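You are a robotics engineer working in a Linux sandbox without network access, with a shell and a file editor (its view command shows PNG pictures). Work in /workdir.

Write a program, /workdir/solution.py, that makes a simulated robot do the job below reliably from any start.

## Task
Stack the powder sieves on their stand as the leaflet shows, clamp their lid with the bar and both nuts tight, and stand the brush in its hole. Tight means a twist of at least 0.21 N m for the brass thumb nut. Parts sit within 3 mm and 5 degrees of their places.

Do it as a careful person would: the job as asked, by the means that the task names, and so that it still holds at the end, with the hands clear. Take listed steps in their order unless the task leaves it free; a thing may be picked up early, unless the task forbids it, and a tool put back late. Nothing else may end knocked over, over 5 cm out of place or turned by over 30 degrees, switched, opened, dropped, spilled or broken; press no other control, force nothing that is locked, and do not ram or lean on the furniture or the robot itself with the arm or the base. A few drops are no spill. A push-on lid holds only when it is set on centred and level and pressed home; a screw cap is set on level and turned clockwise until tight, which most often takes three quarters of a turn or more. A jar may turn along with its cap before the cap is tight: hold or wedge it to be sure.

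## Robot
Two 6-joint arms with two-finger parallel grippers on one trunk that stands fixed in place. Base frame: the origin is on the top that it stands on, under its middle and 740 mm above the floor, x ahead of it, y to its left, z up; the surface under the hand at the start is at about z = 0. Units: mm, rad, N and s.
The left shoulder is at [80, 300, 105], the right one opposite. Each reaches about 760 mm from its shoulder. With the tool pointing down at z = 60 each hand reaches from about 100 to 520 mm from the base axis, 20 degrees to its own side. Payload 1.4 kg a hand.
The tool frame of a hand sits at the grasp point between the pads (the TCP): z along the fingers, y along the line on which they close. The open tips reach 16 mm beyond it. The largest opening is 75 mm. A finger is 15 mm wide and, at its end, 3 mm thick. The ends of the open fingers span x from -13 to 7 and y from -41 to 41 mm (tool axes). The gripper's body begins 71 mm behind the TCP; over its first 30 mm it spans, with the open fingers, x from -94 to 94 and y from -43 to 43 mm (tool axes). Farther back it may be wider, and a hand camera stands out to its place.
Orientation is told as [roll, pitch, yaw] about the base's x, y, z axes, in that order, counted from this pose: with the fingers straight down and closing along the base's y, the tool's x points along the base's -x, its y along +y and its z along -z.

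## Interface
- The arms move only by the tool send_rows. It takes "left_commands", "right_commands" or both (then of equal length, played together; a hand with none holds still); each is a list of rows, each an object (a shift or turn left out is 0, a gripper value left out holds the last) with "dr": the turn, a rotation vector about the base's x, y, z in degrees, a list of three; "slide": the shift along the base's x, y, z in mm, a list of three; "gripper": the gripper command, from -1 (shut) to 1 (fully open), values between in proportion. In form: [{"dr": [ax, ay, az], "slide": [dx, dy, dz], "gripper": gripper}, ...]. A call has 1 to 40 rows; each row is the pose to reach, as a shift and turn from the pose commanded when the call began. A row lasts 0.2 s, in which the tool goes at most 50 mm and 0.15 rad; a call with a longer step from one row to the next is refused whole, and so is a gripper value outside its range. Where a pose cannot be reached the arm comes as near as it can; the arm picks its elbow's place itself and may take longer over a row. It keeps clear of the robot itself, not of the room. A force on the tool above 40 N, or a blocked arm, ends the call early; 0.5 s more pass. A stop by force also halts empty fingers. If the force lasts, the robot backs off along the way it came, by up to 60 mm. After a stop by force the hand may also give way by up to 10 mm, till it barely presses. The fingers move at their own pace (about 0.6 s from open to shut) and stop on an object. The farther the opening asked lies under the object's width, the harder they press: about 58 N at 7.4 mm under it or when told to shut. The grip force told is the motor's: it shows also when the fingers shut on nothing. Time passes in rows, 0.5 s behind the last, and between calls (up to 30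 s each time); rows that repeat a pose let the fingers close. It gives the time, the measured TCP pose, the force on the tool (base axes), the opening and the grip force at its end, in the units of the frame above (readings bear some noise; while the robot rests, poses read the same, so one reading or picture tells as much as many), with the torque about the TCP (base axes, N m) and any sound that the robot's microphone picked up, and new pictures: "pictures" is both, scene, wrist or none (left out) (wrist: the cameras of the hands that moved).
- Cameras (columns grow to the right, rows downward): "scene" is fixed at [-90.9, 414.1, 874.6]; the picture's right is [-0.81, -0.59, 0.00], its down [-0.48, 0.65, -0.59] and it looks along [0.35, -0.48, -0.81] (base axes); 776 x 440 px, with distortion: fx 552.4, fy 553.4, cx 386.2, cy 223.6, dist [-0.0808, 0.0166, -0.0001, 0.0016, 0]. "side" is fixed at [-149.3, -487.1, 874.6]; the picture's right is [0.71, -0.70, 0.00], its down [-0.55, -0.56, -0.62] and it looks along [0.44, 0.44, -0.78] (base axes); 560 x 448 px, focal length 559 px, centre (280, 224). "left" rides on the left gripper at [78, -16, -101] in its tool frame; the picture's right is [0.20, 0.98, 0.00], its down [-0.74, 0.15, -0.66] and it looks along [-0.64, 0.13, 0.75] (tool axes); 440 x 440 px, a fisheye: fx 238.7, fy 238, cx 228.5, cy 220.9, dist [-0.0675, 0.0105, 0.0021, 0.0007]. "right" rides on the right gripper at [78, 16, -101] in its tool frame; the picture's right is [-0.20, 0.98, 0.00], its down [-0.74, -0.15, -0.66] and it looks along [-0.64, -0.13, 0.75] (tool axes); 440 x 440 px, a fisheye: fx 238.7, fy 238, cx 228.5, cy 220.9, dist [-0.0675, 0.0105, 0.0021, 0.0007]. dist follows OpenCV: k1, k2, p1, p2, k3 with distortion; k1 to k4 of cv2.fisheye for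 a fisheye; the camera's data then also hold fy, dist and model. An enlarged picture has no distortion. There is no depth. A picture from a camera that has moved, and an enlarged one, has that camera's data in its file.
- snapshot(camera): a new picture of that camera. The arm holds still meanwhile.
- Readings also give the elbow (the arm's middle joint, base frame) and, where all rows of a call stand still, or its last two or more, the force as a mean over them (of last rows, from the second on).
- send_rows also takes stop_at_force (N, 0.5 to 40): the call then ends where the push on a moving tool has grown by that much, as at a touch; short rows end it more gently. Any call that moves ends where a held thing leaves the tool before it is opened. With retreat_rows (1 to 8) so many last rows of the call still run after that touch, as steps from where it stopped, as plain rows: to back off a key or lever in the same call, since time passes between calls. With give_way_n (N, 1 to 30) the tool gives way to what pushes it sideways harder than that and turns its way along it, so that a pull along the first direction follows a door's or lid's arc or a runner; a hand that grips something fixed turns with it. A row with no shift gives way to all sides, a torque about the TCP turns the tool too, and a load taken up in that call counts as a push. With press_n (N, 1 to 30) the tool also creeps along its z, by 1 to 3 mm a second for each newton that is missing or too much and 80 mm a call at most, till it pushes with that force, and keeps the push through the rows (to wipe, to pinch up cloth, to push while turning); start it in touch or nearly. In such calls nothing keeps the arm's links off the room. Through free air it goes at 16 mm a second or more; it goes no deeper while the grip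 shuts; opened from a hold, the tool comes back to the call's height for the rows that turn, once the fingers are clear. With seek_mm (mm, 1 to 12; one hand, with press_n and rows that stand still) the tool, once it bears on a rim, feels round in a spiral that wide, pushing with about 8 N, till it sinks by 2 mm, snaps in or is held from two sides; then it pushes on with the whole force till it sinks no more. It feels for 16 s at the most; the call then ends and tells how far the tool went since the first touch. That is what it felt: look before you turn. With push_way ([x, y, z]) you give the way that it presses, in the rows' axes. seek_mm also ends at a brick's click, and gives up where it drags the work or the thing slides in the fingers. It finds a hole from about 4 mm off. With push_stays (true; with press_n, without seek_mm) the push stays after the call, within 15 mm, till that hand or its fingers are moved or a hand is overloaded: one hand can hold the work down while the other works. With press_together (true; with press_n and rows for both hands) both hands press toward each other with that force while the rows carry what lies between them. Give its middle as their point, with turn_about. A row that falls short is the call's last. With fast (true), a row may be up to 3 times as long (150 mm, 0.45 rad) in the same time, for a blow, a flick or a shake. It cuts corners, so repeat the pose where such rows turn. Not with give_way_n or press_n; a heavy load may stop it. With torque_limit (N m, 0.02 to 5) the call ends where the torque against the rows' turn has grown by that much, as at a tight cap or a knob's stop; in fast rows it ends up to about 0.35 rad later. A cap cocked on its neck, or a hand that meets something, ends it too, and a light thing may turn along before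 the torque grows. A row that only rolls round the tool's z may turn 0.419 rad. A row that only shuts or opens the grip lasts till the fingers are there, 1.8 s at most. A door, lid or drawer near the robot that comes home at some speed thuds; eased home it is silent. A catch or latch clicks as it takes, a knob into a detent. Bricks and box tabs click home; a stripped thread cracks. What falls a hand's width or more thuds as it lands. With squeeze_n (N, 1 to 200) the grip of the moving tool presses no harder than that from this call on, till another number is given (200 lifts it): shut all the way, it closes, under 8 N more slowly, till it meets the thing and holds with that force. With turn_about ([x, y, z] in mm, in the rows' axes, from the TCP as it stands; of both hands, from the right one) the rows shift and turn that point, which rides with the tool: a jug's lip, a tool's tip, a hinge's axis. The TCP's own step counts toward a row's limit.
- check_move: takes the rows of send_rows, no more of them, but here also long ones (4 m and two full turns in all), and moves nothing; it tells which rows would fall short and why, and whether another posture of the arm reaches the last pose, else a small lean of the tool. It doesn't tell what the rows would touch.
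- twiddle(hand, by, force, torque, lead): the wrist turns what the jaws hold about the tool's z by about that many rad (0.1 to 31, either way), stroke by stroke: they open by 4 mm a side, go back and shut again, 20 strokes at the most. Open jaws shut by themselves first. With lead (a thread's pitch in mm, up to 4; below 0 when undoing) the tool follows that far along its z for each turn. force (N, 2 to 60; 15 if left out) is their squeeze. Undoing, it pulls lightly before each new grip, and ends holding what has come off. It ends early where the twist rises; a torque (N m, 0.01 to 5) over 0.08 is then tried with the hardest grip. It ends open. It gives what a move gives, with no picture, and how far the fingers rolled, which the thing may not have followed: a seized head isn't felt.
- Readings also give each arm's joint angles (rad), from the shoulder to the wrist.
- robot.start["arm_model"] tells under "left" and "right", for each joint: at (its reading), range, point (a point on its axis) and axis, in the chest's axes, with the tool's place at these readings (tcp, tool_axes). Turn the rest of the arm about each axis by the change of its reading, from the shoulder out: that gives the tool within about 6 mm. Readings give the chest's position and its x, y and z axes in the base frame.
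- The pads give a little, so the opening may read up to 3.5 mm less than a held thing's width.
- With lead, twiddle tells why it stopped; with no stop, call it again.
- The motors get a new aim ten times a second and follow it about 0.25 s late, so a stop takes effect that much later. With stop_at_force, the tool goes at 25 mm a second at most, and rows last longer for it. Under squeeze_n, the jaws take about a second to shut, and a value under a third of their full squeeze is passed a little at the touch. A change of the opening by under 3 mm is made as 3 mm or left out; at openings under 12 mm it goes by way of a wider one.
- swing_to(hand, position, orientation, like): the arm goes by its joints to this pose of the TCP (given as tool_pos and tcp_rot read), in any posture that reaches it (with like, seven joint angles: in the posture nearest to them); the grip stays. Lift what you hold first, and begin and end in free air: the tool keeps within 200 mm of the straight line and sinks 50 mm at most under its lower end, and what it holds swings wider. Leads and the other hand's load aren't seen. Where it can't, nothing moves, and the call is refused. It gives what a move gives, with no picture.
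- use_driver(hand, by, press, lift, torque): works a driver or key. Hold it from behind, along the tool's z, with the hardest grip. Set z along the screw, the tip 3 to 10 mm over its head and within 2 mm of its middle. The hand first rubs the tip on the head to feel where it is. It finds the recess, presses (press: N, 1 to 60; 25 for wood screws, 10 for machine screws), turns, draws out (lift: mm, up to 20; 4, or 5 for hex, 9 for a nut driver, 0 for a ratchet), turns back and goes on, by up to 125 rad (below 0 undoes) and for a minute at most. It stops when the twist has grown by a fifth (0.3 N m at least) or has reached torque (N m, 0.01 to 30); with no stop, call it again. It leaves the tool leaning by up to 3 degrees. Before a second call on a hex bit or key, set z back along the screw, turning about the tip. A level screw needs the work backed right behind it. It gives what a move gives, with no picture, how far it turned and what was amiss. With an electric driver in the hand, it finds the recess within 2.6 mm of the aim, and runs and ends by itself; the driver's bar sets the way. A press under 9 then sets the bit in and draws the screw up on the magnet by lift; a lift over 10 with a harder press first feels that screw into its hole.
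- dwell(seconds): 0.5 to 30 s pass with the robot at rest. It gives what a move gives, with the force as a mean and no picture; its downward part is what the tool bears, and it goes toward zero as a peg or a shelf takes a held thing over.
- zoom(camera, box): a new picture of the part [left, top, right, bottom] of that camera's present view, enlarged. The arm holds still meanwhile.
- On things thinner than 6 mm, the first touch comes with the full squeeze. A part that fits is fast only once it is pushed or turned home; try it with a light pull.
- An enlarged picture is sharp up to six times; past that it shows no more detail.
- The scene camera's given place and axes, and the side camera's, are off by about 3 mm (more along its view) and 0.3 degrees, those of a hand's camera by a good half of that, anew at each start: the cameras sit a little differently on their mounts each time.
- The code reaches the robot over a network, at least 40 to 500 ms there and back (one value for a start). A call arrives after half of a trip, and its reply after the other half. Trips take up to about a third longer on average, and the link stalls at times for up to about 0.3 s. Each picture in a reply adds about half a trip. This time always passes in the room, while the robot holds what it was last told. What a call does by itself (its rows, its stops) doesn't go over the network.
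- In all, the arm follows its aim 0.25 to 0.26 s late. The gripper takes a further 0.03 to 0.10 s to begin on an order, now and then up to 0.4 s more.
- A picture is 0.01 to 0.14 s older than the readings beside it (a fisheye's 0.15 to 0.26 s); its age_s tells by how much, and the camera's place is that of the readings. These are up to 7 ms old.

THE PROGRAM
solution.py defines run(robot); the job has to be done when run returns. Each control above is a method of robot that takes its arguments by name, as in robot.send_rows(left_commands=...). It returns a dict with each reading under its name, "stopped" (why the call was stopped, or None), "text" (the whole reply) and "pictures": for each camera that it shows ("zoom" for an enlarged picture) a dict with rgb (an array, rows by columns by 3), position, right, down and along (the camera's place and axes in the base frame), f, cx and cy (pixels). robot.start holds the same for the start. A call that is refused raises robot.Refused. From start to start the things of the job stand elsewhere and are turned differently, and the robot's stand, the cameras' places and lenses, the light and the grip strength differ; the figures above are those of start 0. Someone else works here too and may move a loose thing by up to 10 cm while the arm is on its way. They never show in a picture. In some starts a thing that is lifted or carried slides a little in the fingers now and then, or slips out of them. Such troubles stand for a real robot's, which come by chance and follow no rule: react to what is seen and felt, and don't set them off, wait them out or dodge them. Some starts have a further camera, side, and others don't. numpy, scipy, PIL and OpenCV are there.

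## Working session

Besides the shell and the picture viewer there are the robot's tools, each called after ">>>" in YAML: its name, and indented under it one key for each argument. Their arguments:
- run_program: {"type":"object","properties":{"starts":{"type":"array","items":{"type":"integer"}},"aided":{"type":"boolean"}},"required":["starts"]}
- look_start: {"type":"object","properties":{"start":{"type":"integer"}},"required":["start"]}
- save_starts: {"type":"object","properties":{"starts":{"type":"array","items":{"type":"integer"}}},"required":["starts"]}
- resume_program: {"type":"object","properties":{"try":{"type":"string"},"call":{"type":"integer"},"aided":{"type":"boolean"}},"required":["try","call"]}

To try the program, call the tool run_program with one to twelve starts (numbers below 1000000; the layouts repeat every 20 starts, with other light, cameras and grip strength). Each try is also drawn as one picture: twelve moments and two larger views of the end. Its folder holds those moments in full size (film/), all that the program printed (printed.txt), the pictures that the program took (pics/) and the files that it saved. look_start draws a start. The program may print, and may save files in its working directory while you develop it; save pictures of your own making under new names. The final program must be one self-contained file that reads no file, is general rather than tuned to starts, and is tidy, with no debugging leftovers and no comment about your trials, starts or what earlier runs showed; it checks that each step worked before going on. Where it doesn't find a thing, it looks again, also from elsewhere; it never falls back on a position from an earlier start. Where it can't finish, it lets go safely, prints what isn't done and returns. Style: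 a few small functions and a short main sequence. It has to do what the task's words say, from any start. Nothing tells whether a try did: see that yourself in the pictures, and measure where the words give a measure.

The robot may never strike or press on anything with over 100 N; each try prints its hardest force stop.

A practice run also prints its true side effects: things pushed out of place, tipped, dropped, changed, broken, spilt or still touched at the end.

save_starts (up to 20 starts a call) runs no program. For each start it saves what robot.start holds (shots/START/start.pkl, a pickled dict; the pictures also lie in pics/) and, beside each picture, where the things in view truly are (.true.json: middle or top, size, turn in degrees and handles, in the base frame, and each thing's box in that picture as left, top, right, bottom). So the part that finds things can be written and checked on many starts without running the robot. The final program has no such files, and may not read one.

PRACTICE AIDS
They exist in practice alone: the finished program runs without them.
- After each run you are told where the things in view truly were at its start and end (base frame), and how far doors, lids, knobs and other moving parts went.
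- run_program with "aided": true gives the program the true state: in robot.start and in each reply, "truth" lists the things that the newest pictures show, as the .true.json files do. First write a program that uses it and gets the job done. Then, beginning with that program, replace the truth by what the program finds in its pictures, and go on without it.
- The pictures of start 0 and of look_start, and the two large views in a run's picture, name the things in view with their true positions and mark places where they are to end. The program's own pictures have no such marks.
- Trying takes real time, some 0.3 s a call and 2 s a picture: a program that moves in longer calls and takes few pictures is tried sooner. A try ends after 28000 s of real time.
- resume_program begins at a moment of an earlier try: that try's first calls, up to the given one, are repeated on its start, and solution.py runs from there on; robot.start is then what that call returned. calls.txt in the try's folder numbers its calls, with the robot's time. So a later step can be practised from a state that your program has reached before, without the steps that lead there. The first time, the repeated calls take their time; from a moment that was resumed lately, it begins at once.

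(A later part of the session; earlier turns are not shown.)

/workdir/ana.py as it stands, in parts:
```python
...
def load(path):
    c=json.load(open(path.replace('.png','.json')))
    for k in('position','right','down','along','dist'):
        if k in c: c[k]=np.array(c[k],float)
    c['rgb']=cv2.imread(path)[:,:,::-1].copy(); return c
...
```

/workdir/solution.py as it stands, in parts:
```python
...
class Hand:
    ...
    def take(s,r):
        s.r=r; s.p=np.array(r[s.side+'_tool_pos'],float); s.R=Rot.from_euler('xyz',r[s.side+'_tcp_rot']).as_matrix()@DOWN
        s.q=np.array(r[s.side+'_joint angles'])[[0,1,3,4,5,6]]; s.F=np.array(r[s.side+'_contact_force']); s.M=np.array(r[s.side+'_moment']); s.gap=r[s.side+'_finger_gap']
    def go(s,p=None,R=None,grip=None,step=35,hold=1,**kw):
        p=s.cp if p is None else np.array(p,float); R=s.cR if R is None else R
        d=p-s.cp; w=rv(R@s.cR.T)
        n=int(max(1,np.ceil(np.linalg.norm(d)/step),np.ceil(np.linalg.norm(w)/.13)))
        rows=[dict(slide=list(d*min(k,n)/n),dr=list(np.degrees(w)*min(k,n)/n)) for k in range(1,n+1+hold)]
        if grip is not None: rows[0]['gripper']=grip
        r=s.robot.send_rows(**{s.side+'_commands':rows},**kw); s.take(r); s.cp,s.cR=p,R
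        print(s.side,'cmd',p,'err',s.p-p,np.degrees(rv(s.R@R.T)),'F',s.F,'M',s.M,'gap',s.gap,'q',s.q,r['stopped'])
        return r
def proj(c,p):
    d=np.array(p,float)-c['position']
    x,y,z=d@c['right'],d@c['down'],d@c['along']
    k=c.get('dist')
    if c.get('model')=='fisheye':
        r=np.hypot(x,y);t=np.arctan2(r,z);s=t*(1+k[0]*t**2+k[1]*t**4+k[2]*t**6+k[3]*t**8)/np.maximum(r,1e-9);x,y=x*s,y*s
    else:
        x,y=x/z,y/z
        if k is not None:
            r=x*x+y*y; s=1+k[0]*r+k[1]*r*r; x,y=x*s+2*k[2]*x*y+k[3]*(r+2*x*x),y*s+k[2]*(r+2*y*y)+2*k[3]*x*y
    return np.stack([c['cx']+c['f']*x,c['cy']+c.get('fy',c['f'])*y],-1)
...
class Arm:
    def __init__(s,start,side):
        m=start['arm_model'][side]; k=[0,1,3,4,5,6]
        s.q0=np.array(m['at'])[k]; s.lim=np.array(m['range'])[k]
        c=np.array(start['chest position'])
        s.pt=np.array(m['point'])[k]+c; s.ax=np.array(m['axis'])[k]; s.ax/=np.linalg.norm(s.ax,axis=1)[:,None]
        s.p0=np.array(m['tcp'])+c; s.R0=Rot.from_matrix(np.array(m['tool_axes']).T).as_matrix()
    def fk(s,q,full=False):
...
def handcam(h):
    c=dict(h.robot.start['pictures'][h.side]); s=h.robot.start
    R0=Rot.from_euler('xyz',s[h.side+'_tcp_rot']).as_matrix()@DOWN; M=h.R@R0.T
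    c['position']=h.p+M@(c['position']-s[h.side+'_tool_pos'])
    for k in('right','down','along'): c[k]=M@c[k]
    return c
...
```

View /workdir/v/a.png

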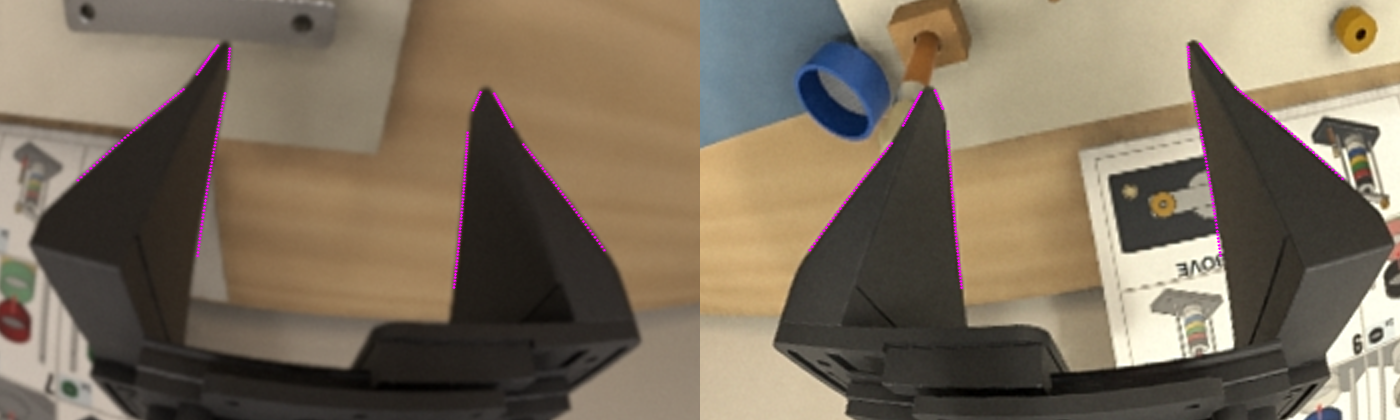

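```bash
cd /workdir
mkdir -p src; cat > src/1_geometry.py <<'E'
"""Stack the powder sieves, clamp their lid with the bar and both nuts, and stand the brush in its hole.

Places are given in the stand's frame: the origin lies on the table under the seat, y runs along the two
rods and z is up. Each arm learns its joint errors from its camera's views of the stand, and each grasp
and placement is measured with that camera just before it is made.
"""
from itertools import product

import cv2
import numpy as np
from numpy.linalg import inv, norm
from scipy.optimize import least_squares
from scipy.spatial.transform import Rotation

X, Y, Z = np.eye(3)
DOWN = np.diag([-1.0, 1.0, -1.0])
BOARD_TOP, PLATE_TOP, ROD_TOP, ROD_Y = 12.0, 32.0, 223.0, 55.0


class Trouble(Exception):
    """A step did not work out."""


# ---------------------------------------------------------------- geometry

def pose(place=(0, 0, 0), axes=np.eye(3)):
    T = np.eye(4)
    T[:3, :3], T[:3, 3] = axes, place
    return T


def rot(vector):
    return Rotation.from_rotvec(vector).as_matrix()


def rotvec(axes):
    return Rotation.from_matrix(axes).as_rotvec()


def turn(axis, degrees):
    return pose(axes=rot(np.asarray(axis, float) * np.radians(degrees)))


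def lift(height):
    return pose(Z * height)


def apply(T, points):
    return np.asarray(points, float) @ T[:3, :3].T + T[:3, 3]


def unit(v):
    return v / np.maximum(norm(v, axis=-1, keepdims=True), 1e-9)


def difference(A, B):
    """The shift and turn that lead from pose B to pose A."""
    return np.concatenate([A[..., :3, 3] - B[..., :3, 3],
                           rotvec(A[..., :3, :3] @ np.swapaxes(B[..., :3, :3], -1, -2))], -1)


def tilt(T):
    return np.degrees(np.arccos(np.clip(T[2, 2], -1, 1)))


def hand_pose(place, yaw, lean):
    """A tool pose; with a positive lean the fingers point away from the camera's side."""
    return pose(place) @ turn(Z, yaw) @ turn(Y, -lean) @ pose(axes=DOWN)


def circle(x, y, r, z, step):
    a = np.linspace(0, 2 * np.pi, max(16, int(2 * np.pi * r / step)), endpoint=False)
    return np.c_[x + r * np.cos(a), y + r * np.sin(a), z + 0 * a], np.c_[-np.sin(a), np.cos(a), 0 * a]


def line(a, b, step):
    a, b = np.array(a, float), np.array(b, float)
    n = max(2, int(norm(b - a) / step))
    return a + np.outer((np.arange(n) + 0.5) / n, b - a), np.tile(unit(b - a), (n, 1))


class Shape:
    """Upright cylinders and bores (x, y, radius, foot, top), slabs (x, y, half sizes, foot, top) and lines."""

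    def __init__(self, rounds=(), bores=(), slabs=(), lines=(), step=2.0):
        self.rounds, self.bores, self.slabs, self.step = list(rounds), list(bores), list(slabs), step
        lines = list(lines)
        for (x, y, a, b, *heights), k in product(slabs, (-1, 1)):
            for z in heights:
                lines += [((x - a + 5, y + k * b, z), (x + a - 5, y + k * b, z)),
                          ((x + k * a, y - b + 5, z), (x + k * a, y + b - 5, z))]
        self.fixed = [line(a, b, step) for a, b in lines]
        self.fixed += [circle(x, y, r, z, step) for x, y, r, *heights in rounds for z in heights]
        self.fixed += [circle(x, y, r, top, step) for x, y, r, _, top in bores]

    def edges(self, eye):
        """Points and directions of the edges that show from the eye."""
        parts = list(self.fixed)
        for x, y, r, foot, top in self.rounds:
            far = np.hypot(eye[0] - x, eye[1] - y)
            if far > 1.5 * r:
                for a in np.arctan2(eye[1] - y, eye[0] - x) + np.arccos(r / far) * np.array([-1, 1]):
                    side = x + r * np.cos(a), y + r * np.sin(a)
                    parts.append(line((*side, foot), (*side, top), self.step))
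        points, ways = map(np.vstack, zip(*parts))
        seen = ~self.hides(points, eye)
        return points[seen], ways[seen]

    def hides(self, points, eye, skin=0.25):
        rays = eye - points
        rays[np.abs(rays) < 1e-6] = 1e-6
        hidden = np.zeros(len(points), bool)

        def span(i, low, high):
            return np.sort([(low + skin - points[:, i]) / rays[:, i], (high - skin - points[:, i]) / rays[:, i]], 0)

        def meet(*spans):
            spans = np.array(spans)
            return np.maximum(spans[:, 0].max(0), 0) < np.minimum(spans[:, 1].min(0), 1)

        for x, y, r, foot, top in self.rounds:
            off, length = points[:, :2] - (x, y), (rays[:, :2] ** 2).sum(1)
            middle = -(off * rays[:, :2]).sum(1) / length
            half = np.sqrt(np.maximum(middle ** 2 - ((off ** 2).sum(1) - (r - skin) ** 2) / length, 0))
            hidden |= meet((middle - half, middle + half), span(2, foot, top))
        for x, y, a, b, foot, top in self.slabs:
            hidden |= meet(span(0, x - a, x + a), span(1, y - b, y + b), span(2, foot, top))
        return hidden

    def distance(self, points):
        x, y, z = np.moveaxis(points, -1, 0)
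        solids = [(np.hypot(x - u, y - v) - r, foot, top) for u, v, r, foot, top in self.rounds]
        solids += [(np.maximum(abs(x - u) - a, abs(y - v) - b), foot, top) for u, v, a, b, foot, top in self.slabs]
        gaps = [(side, np.maximum(foot - z, z - top)) for side, foot, top in solids]
        return np.min([np.where((a > 0) & (b > 0), np.hypot(a, b), np.maximum(a, b)) for a, b in gaps], 0)


STAND = Shape(rounds=[(0, 0, 28, 32, 38), (0, ROD_Y, 3.9, 32, 222), (0, -ROD_Y, 3.9, 32, 222)],
              bores=[(0, 0, 25, 32, 38), (-22, -88, 6.5, 14, 32)], slabs=[(0, -15, 45, 95, 12, 32)], step=3)
SIEVE = Shape(rounds=[(0, 0, 28, 6, 26), (0, 0, 24.5, 0, 6)], bores=[(0, 0, 25, 6, 26)])
LID = Shape(rounds=[(0, 0, 28, 6, 10), (0, 0, 24.5, 0, 6), (0, 0, 10, 10, 26)])
NUT = Shape(rounds=[(0, 0, 13.8, 0, 16)], bores=[(0, 0, 4.2, 0, 16)], step=1)
BAR = Shape(slabs=[(0, 0, 12, 70, 0, 8)], bores=[(0, ROD_Y, 5.2, 0, 8), (0, -ROD_Y, 5.2, 0, 8)], step=1.5)
BRUSH = Shape(rounds=[(0, 0, 5.5, 0, 72), (0, 0, 8, 76, 94)], step=1.5)
FINGERS = Shape(lines=[np.array(ends) * (1, k, 1) for k in (-1, 1) for ends in (
    [(-8.8, 37.5, 12), (-37.3, 37.5, -28)], [(-3, 37.5, 14.8), (5, 37.5, 14.8)],
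    [(7, 40.3, 12), (7, 42.25, -4)], [(7, 43.55, -10), (7, 57.6, -45)])], step=1)

E
cat > src/2_vision.py <<'E'

# ---------------------------------------------------------------- seeing

class View:
    """A hand camera's picture together with the camera's pose."""

    def __init__(self, picture, camera):
        self.lens, self.camera, self.eye = picture, camera, camera[:3, 3]
        self.image = cv2.GaussianBlur(picture['rgb'].astype(np.float32), (0, 0), 0.7)
        self.directions = None

    def project(self, points):
        x, y, z = np.moveaxis((np.asarray(points, float) - self.eye) @ self.camera[:3, :3], -1, 0)
        if self.lens.get('model') == 'fisheye':
            r = np.maximum(np.hypot(x, y), 1e-9)
            angle = np.arctan2(r, z)
            gain = angle * np.polyval([*self.lens['dist'][::-1], 1], angle ** 2) / r
        else:
            gain = 1 / np.maximum(z, 1e-3)
        return np.stack([self.lens['cx'] + self.lens['f'] * gain * x,
                         self.lens['cy'] + self.lens.get('fy', self.lens['f']) * gain * y], -1) - 0.5

    def shows(self, pixels):
        size = np.array(self.image.shape[1::-1])
        inside = ((pixels > 3) & (pixels < size - 4)).all(-1)
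        if self.lens.get('model') == 'fisheye':
            inside &= norm(pixels - (self.lens['cx'], self.lens['cy']), axis=-1) < self.lens['f'] * 0.98
        return inside

    def sample(self, pixels, image=None):
        return cv2.remap(self.image if image is None else image, np.float32(pixels), None, cv2.INTER_LINEAR,
                         borderMode=cv2.BORDER_REPLICATE)

    def outline(self, shape, T, covers=()):
        """The shape's visible edge points, their pixels and their normals in the picture."""
        points, ways = shape.edges(apply(inv(T), self.eye))
        points, ways = apply(T, points), ways @ T[:3, :3].T
        pixels = self.project(points)
        seen = self.shows(pixels)
        for cover, at in covers:
            seen &= ~cover.hides(apply(inv(at), points), apply(inv(at), self.eye), -0.5)
        along = unit(self.project(points + 0.2 * ways) - pixels)
        return points[seen], pixels[seen], along[seen, ::-1] * (1, -1)

    def edges_near(self, pixels, normals, reach):
        """Offsets and strengths of the picture's edges along each normal."""
        steps = np.arange(-reach - 2, reach + 3)
        track = pixels[:, None] + steps[:, None] * normals[:, None]
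        aside = 1.5 * normals[:, None, ::-1] * (1, -1)
        left, right = self.sample(track + aside), self.sample(track - aside)
        colour = (left + right + self.sample(track)) / 3
        slope = norm(colour[:, 2:] - colour[:, :-2], axis=2) / 2
        before, here, after = slope[:, :-2], slope[:, 1:-1], slope[:, 2:]
        straight = norm(left - right, axis=2)[:, 2:-2] < 1.5 * here
        peak = (here >= before) & (here > after) & (here > 1.2) & straight
        offsets = steps[2:-2] + peak * 0.5 * (before - after) / np.minimum(before - 2 * here + after, -1e-9)
        return offsets, peak * here / (here + 1 + 0.015 * colour[:, 2:-2].mean(2))

    def fit(self, shape, T, slack=(30, 0.3), reaches=(12, 8, 5, 3, 2), covers=()):
        """Move the shape onto the picture's edges; gives its pose and the share of its outline that is found."""
        guess, prior = T, np.repeat(slack, 3) ** -2.0
        for reach in reaches:
            points, pixels, normals = self.outline(shape, T, covers)
            if len(points) < 20:
                return guess, 0.0
            offsets, strengths = self.edges_near(pixels, normals, reach)
            shift = np.stack([((self.project(points + 0.1 * a) - pixels) * normals).sum(1) * 10 for a in (X, Y, Z)], 1)
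            J, step = np.c_[shift, np.cross(points - T[:3, 3], shift)], np.zeros(6)
            rows, strayed = np.arange(len(points)), difference(T, guess)
            for width in reach * np.array([0.6, 0.45, 0.35, 0.3]):
                match = strengths * np.exp(-0.5 * ((offsets - (J @ step)[:, None]) / width) ** 2)
                best = match.argmax(1)
                weighed = J.T * match[rows, best] / width ** 2
                step = np.linalg.solve(weighed @ J + np.diag(prior), weighed @ offsets[rows, best] - prior * strayed)
            T = pose(T[:3, 3] + step[:3], rot(step[3:]) @ T[:3, :3])
        return T, (strengths * np.exp(-0.5 * (offsets - (J @ step)[:, None]) ** 2)).max(1).mean()

    def edge_field(self):
        """The edges' doubled direction at each pixel, of length 1 where they are clear."""
        if self.directions is None:
            field = ((cv2.Sobel(self.image, -1, 1, 0) + 1j * cv2.Sobel(self.image, -1, 0, 1)) ** 2).sum(2)
            field /= abs(field) + (8 + 0.12 * self.image.mean(2)) ** 2
            self.directions = np.float32(np.dstack([field.real, field.imag]))
        return self.directions

    def slide(self, shape, T, reach, covers=()):
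        """Swing the shape about the eye to where its outline matches best within so many pixels."""
        points, pixels, normals = self.outline(shape, T, covers)
        if len(points) < 20:
            return T
        field = np.pad(cv2.GaussianBlur(self.edge_field(), (0, 0), 2), ((reach, reach), (reach, reach), (0, 0)))
        doubled = np.float32(np.c_[normals[:, 0] ** 2 - normals[:, 1] ** 2, 2 * normals.prod(1)])
        every = 1 + len(points) // 200
        score = sum(field[y:y + 2 * reach + 1, x:x + 2 * reach + 1] @ way
                    for (x, y), way in zip(pixels[::every].round().astype(int), doubled[::every]))
        shift = np.array(np.unravel_index(score.argmax(), score.shape))[::-1] - reach
        middle = points.mean(0)
        across = np.linalg.svd([middle - self.eye])[2][1:]
        aside = np.linalg.solve((self.project(middle + across) - self.project(middle)).T, shift) @ across
        swing = rot(np.cross(unit(middle - self.eye), aside) / norm(middle - self.eye))
        return pose(self.eye - swing @ self.eye, swing) @ T

    def search(self, shape, guesses, reach, **options):
        covers = options.get('covers', ())
        return max((self.fit(shape, self.slide(shape, T, reach, covers), **options) for T in guesses),
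                   key=lambda found: found[1])

E
cat > src/3_arm.py <<'E'

# ---------------------------------------------------------------- the arms

FRICTION = np.array([1.5, 1.5, 2.5, 6, 8, 8]) * 1e-3
FINGER_RIM = [(7, 16, 3), (7, -6, 5), (7, -45, 20), (7, -66, 20), (-94, -66, 20), (-94, -55, 20), (-60, -42, 19),
              (-44, -28, 14), (-25, -8, 6), (-6, 16, 3), (7, 16, 3)]


def gripper_balls(gap, sign):
    """Balls (x, y, z, radius) that outline the hand with its camera."""
    rims = [[(x, k * (gap / 2 + outer * thick), z) for x, z, thick in FINGER_RIM] for k in (-1, 1) for outer in (0, 1)]
    rims += [[(7, k * (gap / 2 + 20), -45), (-62, k * (gap / 2 + 20), -45)] for k in (-1, 1)]
    rims += [[(x, y, z) for x, y in ((3, 42), (3, -42), (-90, -42), (-90, 42), (3, 42))] for z in (-68, -95)]
    balls = [(*p, 0) for rim in rims for a, b in zip(rim, rim[1:]) for p in [a, *line(a, b, 7)[0]]]
    balls += [(-44, 0, z, 33) for z in range(-100, -200, -20)] + [(84, -17 * sign, -108, 21)]
    return np.array(balls + [(*p, 7) for p in line((-15, 0, -125), (80, -17 * sign, -108), 12)[0]])


class Arm:
    """One arm: its kinematics, corrected by what its camera has seen, and its motions."""

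    def __init__(self, robot, side):
        self.robot, self.side, self.sign = robot, side, 1 if side == 'left' else -1
        model, chest = robot.start['arm_model'][side], np.array(robot.start['chest position'])
        used = [i for i, axis in enumerate(model['axis']) if norm(axis) > 0.5]
        self.rest, self.limits = np.array(model['at'])[used], np.array(model['range'])[used].T
        self.pivots, self.axes = np.array(model['point'])[used] + chest, unit(np.array(model['axis'])[used])
        self.rest_tool = pose(model['tcp'] + chest, rot(rotvec(np.transpose(model['tool_axes']))))
        self.offsets, self.base = np.zeros(6), np.array([-270.0, -25.0, 0.0])
        self.sightings, self.bias, self.q = [], np.zeros(6), self.rest
        self.read(robot.start)
        self.aim = self.reading
        self.lens = picture = robot.start['pictures'][side]
        axes = rot(rotvec(np.transpose([picture['right'], picture['down'], picture['along']])))
        self.mount = inv(self.reading) @ pose(picture['position'], axes)
        fingers, _ = View(picture, self.mount).fit(FINGERS, pose(), slack=(2, 0.001), reaches=(8, 5, 3, 2))
        self.mount = inv(fingers) @ self.mount

    def read(self, reply):
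        axes = Rotation.from_euler('xyz', reply[self.side + '_tcp_rot']).as_matrix() @ DOWN
        self.reply, self.reading = reply, pose(reply[self.side + '_tool_pos'], axes)
        self.q = self.solve(self.reading, self.q)[0]
        self.gap, self.force = reply[self.side + '_finger_gap'], np.array(reply[self.side + '_contact_force'])

    def chain(self, q):
        """The tool's pose as the motors tell it, and each joint's place and axis."""
        T, pivots, axes = np.broadcast_to(np.eye(4), q.shape[:-1] + (4, 4)), [], []
        for i, (pivot, axis) in enumerate(zip(self.pivots, self.axes)):
            pivots.append(T[..., :3, :3] @ pivot + T[..., :3, 3])
            axes.append(T[..., :3, :3] @ axis)
            angle, cross = (q[..., i] - self.rest[i])[..., None, None], np.cross(np.eye(3), axis)
            screw = np.zeros((4, 4))
            screw[:3, :3], screw[:3, 3] = cross, -cross @ pivot
            T = T @ (np.eye(4) + np.sin(angle) * screw + (1 - np.cos(angle)) * screw @ screw)
        return T @ self.rest_tool, np.stack(pivots, -2), np.stack(axes, -2)

    def solve(self, T, q):
        for _ in range(40):
            at, pivots, axes = self.chain(q)
            error = difference(T, at) * np.repeat([1, 200], 3)
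            if abs(error).max() < 0.01:
                break
            J = np.concatenate([np.cross(axes, at[..., None, :3, 3] - pivots), 200 * axes], -1)
            step = np.linalg.solve(J @ np.swapaxes(J, -1, -2) + 20 * np.eye(6), J @ error[..., None])[..., 0]
            q = np.clip(q + step / np.maximum(1, abs(step).max(-1, keepdims=True) / 0.5),
                        self.limits[0] - 0.2, self.limits[1] + 0.2)
        return q, abs(error).max(-1) < 0.3

    def tool(self, q=None):
        """Where the tool truly is."""
        return pose(self.base) @ self.chain((self.q if q is None else q) + self.offsets)[0]

    def joints(self, T):
        """Joint readings that bring the tool to T, and how far they stay from their limits."""
        T = pose(-self.base) @ np.asarray(T)
        q = np.tile(self.rest, T.shape[:-2] + (1,))
        wrist = T[..., :3, 3] - 170 * T[..., :3, 2] - 44 * T[..., :3, 0] - self.pivots[0]
        q[..., 0] = np.arctan2(wrist[..., 1], wrist[..., 0]) * self.axes[0, 2]
        q[..., 5] = np.clip(-difference(T, self.chain(q)[0])[..., 5] * -self.axes[5, 2], -2, 2)
        q, reached = self.solve(T, q)
        q = q - self.offsets
        return q, np.where(reached, np.minimum(q - self.limits[0], self.limits[1] - q).min(-1), -1)

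    def learn(self, stand):
        """Refit the joint errors and the base's place to a new sighting of the stand."""
        self.sightings.append((self.q, inv(stand) @ self.tool()))
        q, seen = map(np.array, zip(*self.sightings))

        def misfit(x):
            errors = difference(pose(x[6:]) @ self.chain(q + x[:6])[0], seen) / np.repeat([1.5, 0.005], 3)
            return np.r_[errors.ravel(), x[:6] / [0.05, 0.04, 0.04, 0.04, 0.04, 0.05], x[8] / 3]

        x = least_squares(misfit, np.r_[self.offsets, self.base], loss='soft_l1', f_scale=2).x
        self.offsets, self.base = x[:6], x[6:]

    def look(self, points=None):
        """A picture of the hand's camera, enlarged on the points if any are given."""
        camera = self.tool() @ self.mount
        if points is None:
            return View(self.robot.snapshot(camera=self.side)['pictures'][self.side], camera)
        pixels = np.clip(View(self.lens, camera).project(points), 0, self.lens['rgb'].shape[1::-1])
        middle, half = (pixels.min(0) + pixels.max(0)) / 2, max(np.ptp(pixels, axis=0).max() / 2 + 4, 30)
        box = np.clip([middle - half, middle + half], 0, self.lens['rgb'].shape[1::-1]).astype(int)
        return View(self.robot.zoom(camera=self.side, box=box.ravel().tolist())['pictures']['zoom'], camera)

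    def rows(self, poses):
        steps = difference(np.array(poses), self.aim)
        return [{'slide': step[:3].tolist(), 'dr': np.degrees(step[3:]).tolist()} for step in steps]

    def send(self, poses, grip=None, **options):
        """Command poses as the motors tell them; gives the reason if the call was stopped."""
        for first in range(0, len(poses), 40):
            part = poses[first:first + 40]
            rows = self.rows(part)
            if grip is not None:
                rows[0]['gripper'] = float(np.clip(grip / 37.5 - 1, -1, 1))
            self.read(self.robot.send_rows(**{self.side + '_commands': rows}, **options))
            self.aim = part[-1]
            if self.reply['stopped'] or 'short' in self.reply['text']:
                self.aim = self.reading
                return self.reply['stopped'] or 'fell short'

    def track(self, corners, step=30):
        """Poses to command for a way through these joint angles, each joint led by its friction."""
        way, last = [], self.q
        for q in corners:
            ends = self.chain(np.linspace(last, q, 5))[0]
            moves = difference(ends[1:], ends[:-1])
            count = 1 + int(4 * max(norm(moves[:, :3], axis=1).max() / step, norm(moves[:, 3:], axis=1).max() / 0.11))
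            lead = FRICTION * np.clip((q - last) / 0.002, -1, 1)
            way += list(np.linspace(last, q, count + 1)[1:] + lead + self.bias)
            last = q
        return list(self.chain(np.clip(way + way[-1:], self.limits[0] + 0.005, self.limits[1] - 0.005))[0])

    def follow(self, corners, step=30, **options):
        return self.send(self.track(corners, step), **options)

E
cat > build.sh <<'E'
#!/bin/bash
cd /workdir; cat src/*.py "$@" > solution.py; python3 -m py_compile solution.py && wc -l solution.py
E
chmod +x build.sh
cat > dev_survey.py <<'E'
import pickle
np.set_printoptions(precision=2,suppress=True,linewidth=170)
def corners(shape): return np.array([[x,y,z] for x in(-50,50) for y in(-115,85) for z in(12,32)]+[[0,62,228],[0,-62,228]],float)
def run(robot):
    out=open('log.txt','w'); LOG=[]
    tr=robot.start['truth']; S=np.array([t['centre'] for t in tr if t['name']=='sieve stand'][0])*[1,1,0]+[0,15,0]
    arms=[Arm(robot,s) for s in('left','right')]
    def at(a,p,yaw,lean):
        T=hand_pose(np.array(p)*(1,a.sign,1),yaw*a.sign,lean)
        q,m=a.joints(pose(a.base)@T); 
        if m<.02: print('unreach',p,yaw,lean,q,m,file=out)
        return q
    for a in arms: a.follow([at(a,(395,300,165),0,8),at(a,(350,320,290),0,35)])
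    for a in arms:
        for k,(p,yaw,lean) in enumerate([((240,200,295),-45,36),((310,230,290),-95,36),((190,200,295),-10,42),((330,320,250),-20,30),((260,320,160),-35,3),((290,340,160),30,3),((410,330,140),-60,5),((420,320,130),5,0)]):
            r=a.follow([at(a,p,yaw,lean)]); v=a.look(); s=s2=0; T=pose()
            if k==0: T,s=v.search(STAND,[pose((x,y,0)) for x in(-50,0,50) for y in(-120,-60,0,60,120)],40)
            elif v.shows(v.project(corners(0))).mean()>.6: T,s=v.search(STAND,[pose()],25)
            if s>.45:
                z=a.look(apply(T,corners(0))); T2,s2=z.fit(STAND,T)
                if s2>.45: a.learn(T2); T=T2
            print(a.side,k,r,'%.2f %.2f'%(s,s2),T[:3,3],np.degrees(rotvec(T[:3,:3])),'off',np.degrees(a.offsets),a.base+S,file=out)
            LOG.append([a.side,k,v.lens,a.q])
        a.follow([at(a,(395,310,165),0,8),at(a,(350,320,290),0,35)])
        for l in LOG:
            if l[0]==a.side: l.append(a.tool(l[3])@a.mount); l.append(a.tool(l[3]))
    pickle.dump((S,tr,LOG),open('log.pkl','wb')); out.close()
E
./build.sh dev_survey.py; python3 -c "
from solution import *
class R: start=pickle.load(open('shots/0/start.pkl','rb'))
import time
for side in('left','right'):
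  a=Arm(R,side); print(a.mount[:3,3])
  q=np.random.uniform([-.5,-.5,.5,.3,.8,-2],[1.5,1,2.3,1.5,2.3,2],(500,6)); t=time.time(); q2,m=a.joints(a.tool(q)); print((abs(q2-q).max(1)<.01).mean(),time.time()-t)
  for p,yaw,lean in [((395,300,165),0,8),((350,320,290),0,35),((240,200,295),-45,36),((310,230,290),-95,36),((190,200,295),-10,42),((330,320,250),-20,30),((260,320,160),-35,3),((290,340,160),30,3),((410,330,140),-60,5),((420,320,130),5,0)]:
    if side=='left': print(a.joints(pose(a.base)@hand_pose(np.array(p)*(1,a.sign,1),yaw*a.sign,lean)))
"
```

```text
419 solution.py
[ 76.99 -13.76 -99.66]
0.986 0.07109594345092773
(array([-0.  ,  0.3 ,  1.3 ,  1.4 ,  1.57, -0.  ]), array(0.14))
(array([-0.09, -0.14,  1.33,  1.34,  1.52, -0.07]), array(0.2))
(array([ 0.39, -0.4 ,  1.48,  1.47,  1.34, -0.33]), array(0.07))
(array([ 0.03,  0.24,  0.73,  1.74,  0.94, -1.64]), array(-1.))
(array([ 1.02, -0.53,  1.55,  1.58,  2.1 ,  0.7 ]), array(-0.05))
(array([-0.15, -0.18,  1.5 ,  1.35,  1.33, -0.45]), array(0.19))
(array([ 0.  , -0.17,  1.83,  1.43,  1.54, -0.61]), array(0.1))
(array([-0.22, -0.03,  1.7 ,  1.41,  1.59,  0.31]), array(0.12))
(array([-0.01,  0.35,  1.34,  1.41,  1.49, -1.06]), array(0.13))
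(array([-0.06,  0.54,  1.12,  1.48,  1.57,  0.03]), array(0.05))
[  79.03   16.79 -101.37]
0.974 0.0794219970703125
```

```bash
cd /workdir && ls && cat build.sh && wc -l src/*.py dev_survey.py
```

```text
__pycache__
ana.py
build.sh
common.py
dev_survey.py
exp.py
kin.py
mont.py
pics
runs
shots
solution.py
src
start0
t1.py
t2.py
t3.py
t4.py
t5.py
t6.py
t7.py
truthlib.py
v
vis.py
#!/bin/bash
cd /workdir; cat src/*.py "$@" > solution.py; python3 -m py_compile solution.py && wc -l solution.py
  148 src/1_geometry.py
  107 src/2_vision.py
  137 src/3_arm.py
   27 dev_survey.py
  419 total
```

```bash
cd /workdir && cat src/1_geometry.py src/2_vision.py
```

```text
"""Stack the powder sieves, clamp their lid with the bar and both nuts, and stand the brush in its hole.

Places are given in the stand's frame: the origin lies on the table under the seat, y runs along the two
rods and z is up. Each arm learns its joint errors from its camera's views of the stand, and each grasp
and placement is measured with that camera just before it is made.
"""
from itertools import product

import cv2
import numpy as np
from numpy.linalg import inv, norm
from scipy.optimize import least_squares
from scipy.spatial.transform import Rotation

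X, Y, Z = np.eye(3)
DOWN = np.diag([-1.0, 1.0, -1.0])
BOARD_TOP, PLATE_TOP, ROD_TOP, ROD_Y = 12.0, 32.0, 223.0, 55.0


class Trouble(Exception):
    """A step did not work out."""


# ---------------------------------------------------------------- geometry

def pose(place=(0, 0, 0), axes=np.eye(3)):
    T = np.eye(4)
    T[:3, :3], T[:3, 3] = axes, place
    return T


def rot(vector):
    return Rotation.from_rotvec(vector).as_matrix()


def rotvec(axes):
    return Rotation.from_matrix(axes).as_rotvec()


def turn(axis, degrees):
    return pose(axes=rot(np.asarray(axis, float) * np.radians(degrees)))


def lift(height):
    return pose(Z * height)


def apply(T, points):
    return np.asarray(points, float) @ T[:3, :3].T + T[:3, 3]


def unit(v):
    return v / np.maximum(norm(v, axis=-1, keepdims=True), 1e-9)


def difference(A, B):
    """The shift and turn that lead from pose B to pose A."""
    return np.concatenate([A[..., :3, 3] - B[..., :3, 3],
                           rotvec(A[..., :3, :3] @ np.swapaxes(B[..., :3, :3], -1, -2))], -1)


def tilt(T):
    return np.degrees(np.arccos(np.clip(T[2, 2], -1, 1)))


def hand_pose(place, yaw, lean):
    """A tool pose; with a positive lean the fingers point away from the camera's side."""
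    return pose(place) @ turn(Z, yaw) @ turn(Y, -lean) @ pose(axes=DOWN)


def circle(x, y, r, z, step):
    a = np.linspace(0, 2 * np.pi, max(16, int(2 * np.pi * r / step)), endpoint=False)
    return np.c_[x + r * np.cos(a), y + r * np.sin(a), z + 0 * a], np.c_[-np.sin(a), np.cos(a), 0 * a]


def line(a, b, step):
    a, b = np.array(a, float), np.array(b, float)
    n = max(2, int(norm(b - a) / step))
    return a + np.outer((np.arange(n) + 0.5) / n, b - a), np.tile(unit(b - a), (n, 1))


class Shape:
    """Upright cylinders and bores (x, y, radius, foot, top), slabs (x, y, half sizes, foot, top) and lines."""

    def __init__(self, rounds=(), bores=(), slabs=(), lines=(), step=2.0):
        self.rounds, self.bores, self.slabs, self.step = list(rounds), list(bores), list(slabs), step
        lines = list(lines)
        for (x, y, a, b, *heights), k in product(slabs, (-1, 1)):
            for z in heights:
                lines += [((x - a + 5, y + k * b, z), (x + a - 5, y + k * b, z)),
                          ((x + k * a, y - b + 5, z), (x + k * a, y + b - 5, z))]
        self.fixed = [line(a, b, step) for a, b in lines]
        self.fixed += [circle(x, y, r, z, step) for x, y, r, *heights in rounds for z in heights]
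        self.fixed += [circle(x, y, r, top, step) for x, y, r, _, top in bores]

    def edges(self, eye):
        """Points and directions of the edges that show from the eye."""
        parts = list(self.fixed)
        for x, y, r, foot, top in self.rounds:
            far = np.hypot(eye[0] - x, eye[1] - y)
            if far > 1.5 * r:
                for a in np.arctan2(eye[1] - y, eye[0] - x) + np.arccos(r / far) * np.array([-1, 1]):
                    side = x + r * np.cos(a), y + r * np.sin(a)
                    parts.append(line((*side, foot), (*side, top), self.step))
        points, ways = map(np.vstack, zip(*parts))
        seen = ~self.hides(points, eye)
        return points[seen], ways[seen]

    def hides(self, points, eye, skin=0.25):
        rays = eye - points
        rays[np.abs(rays) < 1e-6] = 1e-6
        hidden = np.zeros(len(points), bool)

        def span(i, low, high):
            return np.sort([(low + skin - points[:, i]) / rays[:, i], (high - skin - points[:, i]) / rays[:, i]], 0)

        def meet(*spans):
            spans = np.array(spans)
            return np.maximum(spans[:, 0].max(0), 0) < np.minimum(spans[:, 1].min(0), 1)

        for x, y, r, foot, top in self.rounds:
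            off, length = points[:, :2] - (x, y), (rays[:, :2] ** 2).sum(1)
            middle = -(off * rays[:, :2]).sum(1) / length
            half = np.sqrt(np.maximum(middle ** 2 - ((off ** 2).sum(1) - (r - skin) ** 2) / length, 0))
            hidden |= meet((middle - half, middle + half), span(2, foot, top))
        for x, y, a, b, foot, top in self.slabs:
            hidden |= meet(span(0, x - a, x + a), span(1, y - b, y + b), span(2, foot, top))
        return hidden

    def distance(self, points):
        x, y, z = np.moveaxis(points, -1, 0)
        solids = [(np.hypot(x - u, y - v) - r, foot, top) for u, v, r, foot, top in self.rounds]
        solids += [(np.maximum(abs(x - u) - a, abs(y - v) - b), foot, top) for u, v, a, b, foot, top in self.slabs]
        gaps = [(side, np.maximum(foot - z, z - top)) for side, foot, top in solids]
        return np.min([np.where((a > 0) & (b > 0), np.hypot(a, b), np.maximum(a, b)) for a, b in gaps], 0)


STAND = Shape(rounds=[(0, 0, 28, 32, 38), (0, ROD_Y, 3.9, 32, 222), (0, -ROD_Y, 3.9, 32, 222)],
              bores=[(0, 0, 25, 32, 38), (-22, -88, 6.5, 14, 32)], slabs=[(0, -15, 45, 95, 12, 32)], step=3)
SIEVE = Shape(rounds=[(0, 0, 28, 6, 26), (0, 0, 24.5, 0, 6)], bores=[(0, 0, 25, 6, 26)])
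LID = Shape(rounds=[(0, 0, 28, 6, 10), (0, 0, 24.5, 0, 6), (0, 0, 10, 10, 26)])
NUT = Shape(rounds=[(0, 0, 13.8, 0, 16)], bores=[(0, 0, 4.2, 0, 16)], step=1)
BAR = Shape(slabs=[(0, 0, 12, 70, 0, 8)], bores=[(0, ROD_Y, 5.2, 0, 8), (0, -ROD_Y, 5.2, 0, 8)], step=1.5)
BRUSH = Shape(rounds=[(0, 0, 5.5, 0, 72), (0, 0, 8, 76, 94)], step=1.5)
FINGERS = Shape(lines=[np.array(ends) * (1, k, 1) for k in (-1, 1) for ends in (
    [(-8.8, 37.5, 12), (-37.3, 37.5, -28)], [(-3, 37.5, 14.8), (5, 37.5, 14.8)],
    [(7, 40.3, 12), (7, 42.25, -4)], [(7, 43.55, -10), (7, 57.6, -45)])], step=1)


# ---------------------------------------------------------------- seeing

class View:
    """A hand camera's picture together with the camera's pose."""

    def __init__(self, picture, camera):
        self.lens, self.camera, self.eye = picture, camera, camera[:3, 3]
        self.image = cv2.GaussianBlur(picture['rgb'].astype(np.float32), (0, 0), 0.7)
        self.directions = None

    def project(self, points):
        x, y, z = np.moveaxis((np.asarray(points, float) - self.eye) @ self.camera[:3, :3], -1, 0)
        if self.lens.get('model') == 'fisheye':
            r = np.maximum(np.hypot(x, y), 1e-9)
            angle = np.arctan2(r, z)
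            gain = angle * np.polyval([*self.lens['dist'][::-1], 1], angle ** 2) / r
        else:
            gain = 1 / np.maximum(z, 1e-3)
        return np.stack([self.lens['cx'] + self.lens['f'] * gain * x,
                         self.lens['cy'] + self.lens.get('fy', self.lens['f']) * gain * y], -1) - 0.5

    def shows(self, pixels):
        size = np.array(self.image.shape[1::-1])
        inside = ((pixels > 3) & (pixels < size - 4)).all(-1)
        if self.lens.get('model') == 'fisheye':
            inside &= norm(pixels - (self.lens['cx'], self.lens['cy']), axis=-1) < self.lens['f'] * 0.98
        return inside

    def sample(self, pixels, image=None):
        return cv2.remap(self.image if image is None else image, np.float32(pixels), None, cv2.INTER_LINEAR,
                         borderMode=cv2.BORDER_REPLICATE)

    def outline(self, shape, T, covers=()):
        """The shape's visible edge points, their pixels and their normals in the picture."""
        points, ways = shape.edges(apply(inv(T), self.eye))
        points, ways = apply(T, points), ways @ T[:3, :3].T
        pixels = self.project(points)
        seen = self.shows(pixels)
        for cover, at in covers:
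            seen &= ~cover.hides(apply(inv(at), points), apply(inv(at), self.eye), -0.5)
        along = unit(self.project(points + 0.2 * ways) - pixels)
        return points[seen], pixels[seen], along[seen, ::-1] * (1, -1)

    def edges_near(self, pixels, normals, reach):
        """Offsets and strengths of the picture's edges along each normal."""
        steps = np.arange(-reach - 2, reach + 3)
        track = pixels[:, None] + steps[:, None] * normals[:, None]
        aside = 1.5 * normals[:, None, ::-1] * (1, -1)
        left, right = self.sample(track + aside), self.sample(track - aside)
        colour = (left + right + self.sample(track)) / 3
        slope = norm(colour[:, 2:] - colour[:, :-2], axis=2) / 2
        before, here, after = slope[:, :-2], slope[:, 1:-1], slope[:, 2:]
        straight = norm(left - right, axis=2)[:, 2:-2] < 1.5 * here
        peak = (here >= before) & (here > after) & (here > 1.2) & straight
        offsets = steps[2:-2] + peak * 0.5 * (before - after) / np.minimum(before - 2 * here + after, -1e-9)
        return offsets, peak * here / (here + 1 + 0.015 * colour[:, 2:-2].mean(2))

    def fit(self, shape, T, slack=(30, 0.3), reaches=(12, 8, 5, 3, 2), covers=()):
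        """Move the shape onto the picture's edges; gives its pose and the share of its outline that is found."""
        guess, prior = T, np.repeat(slack, 3) ** -2.0
        for reach in reaches:
            points, pixels, normals = self.outline(shape, T, covers)
            if len(points) < 20:
                return guess, 0.0
            offsets, strengths = self.edges_near(pixels, normals, reach)
            shift = np.stack([((self.project(points + 0.1 * a) - pixels) * normals).sum(1) * 10 for a in (X, Y, Z)], 1)
            J, step = np.c_[shift, np.cross(points - T[:3, 3], shift)], np.zeros(6)
            rows, strayed = np.arange(len(points)), difference(T, guess)
            for width in reach * np.array([0.6, 0.45, 0.35, 0.3]):
                match = strengths * np.exp(-0.5 * ((offsets - (J @ step)[:, None]) / width) ** 2)
                best = match.argmax(1)
                weighed = J.T * match[rows, best] / width ** 2
                step = np.linalg.solve(weighed @ J + np.diag(prior), weighed @ offsets[rows, best] - prior * strayed)
            T = pose(T[:3, 3] + step[:3], rot(step[3:]) @ T[:3, :3])
        return T, (strengths * np.exp(-0.5 * (offsets - (J @ step)[:, None]) ** 2)).max(1).mean()

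    def edge_field(self):
        """The edges' doubled direction at each pixel, of length 1 where they are clear."""
        if self.directions is None:
            field = ((cv2.Sobel(self.image, -1, 1, 0) + 1j * cv2.Sobel(self.image, -1, 0, 1)) ** 2).sum(2)
            field /= abs(field) + (8 + 0.12 * self.image.mean(2)) ** 2
            self.directions = np.float32(np.dstack([field.real, field.imag]))
        return self.directions

    def slide(self, shape, T, reach, covers=()):
        """Swing the shape about the eye to where its outline matches best within so many pixels."""
        points, pixels, normals = self.outline(shape, T, covers)
        if len(points) < 20:
            return T
        field = np.pad(cv2.GaussianBlur(self.edge_field(), (0, 0), 2), ((reach, reach), (reach, reach), (0, 0)))
        doubled = np.float32(np.c_[normals[:, 0] ** 2 - normals[:, 1] ** 2, 2 * normals.prod(1)])
        every = 1 + len(points) // 200
        score = sum(field[y:y + 2 * reach + 1, x:x + 2 * reach + 1] @ way
                    for (x, y), way in zip(pixels[::every].round().astype(int), doubled[::every]))
        shift = np.array(np.unravel_index(score.argmax(), score.shape))[::-1] - reach
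        middle = points.mean(0)
        across = np.linalg.svd([middle - self.eye])[2][1:]
        aside = np.linalg.solve((self.project(middle + across) - self.project(middle)).T, shift) @ across
        swing = rot(np.cross(unit(middle - self.eye), aside) / norm(middle - self.eye))
        return pose(self.eye - swing @ self.eye, swing) @ T

    def search(self, shape, guesses, reach, **options):
        covers = options.get('covers', ())
        return max((self.fit(shape, self.slide(shape, T, reach, covers), **options) for T in guesses),
                   key=lambda found: found[1])
```

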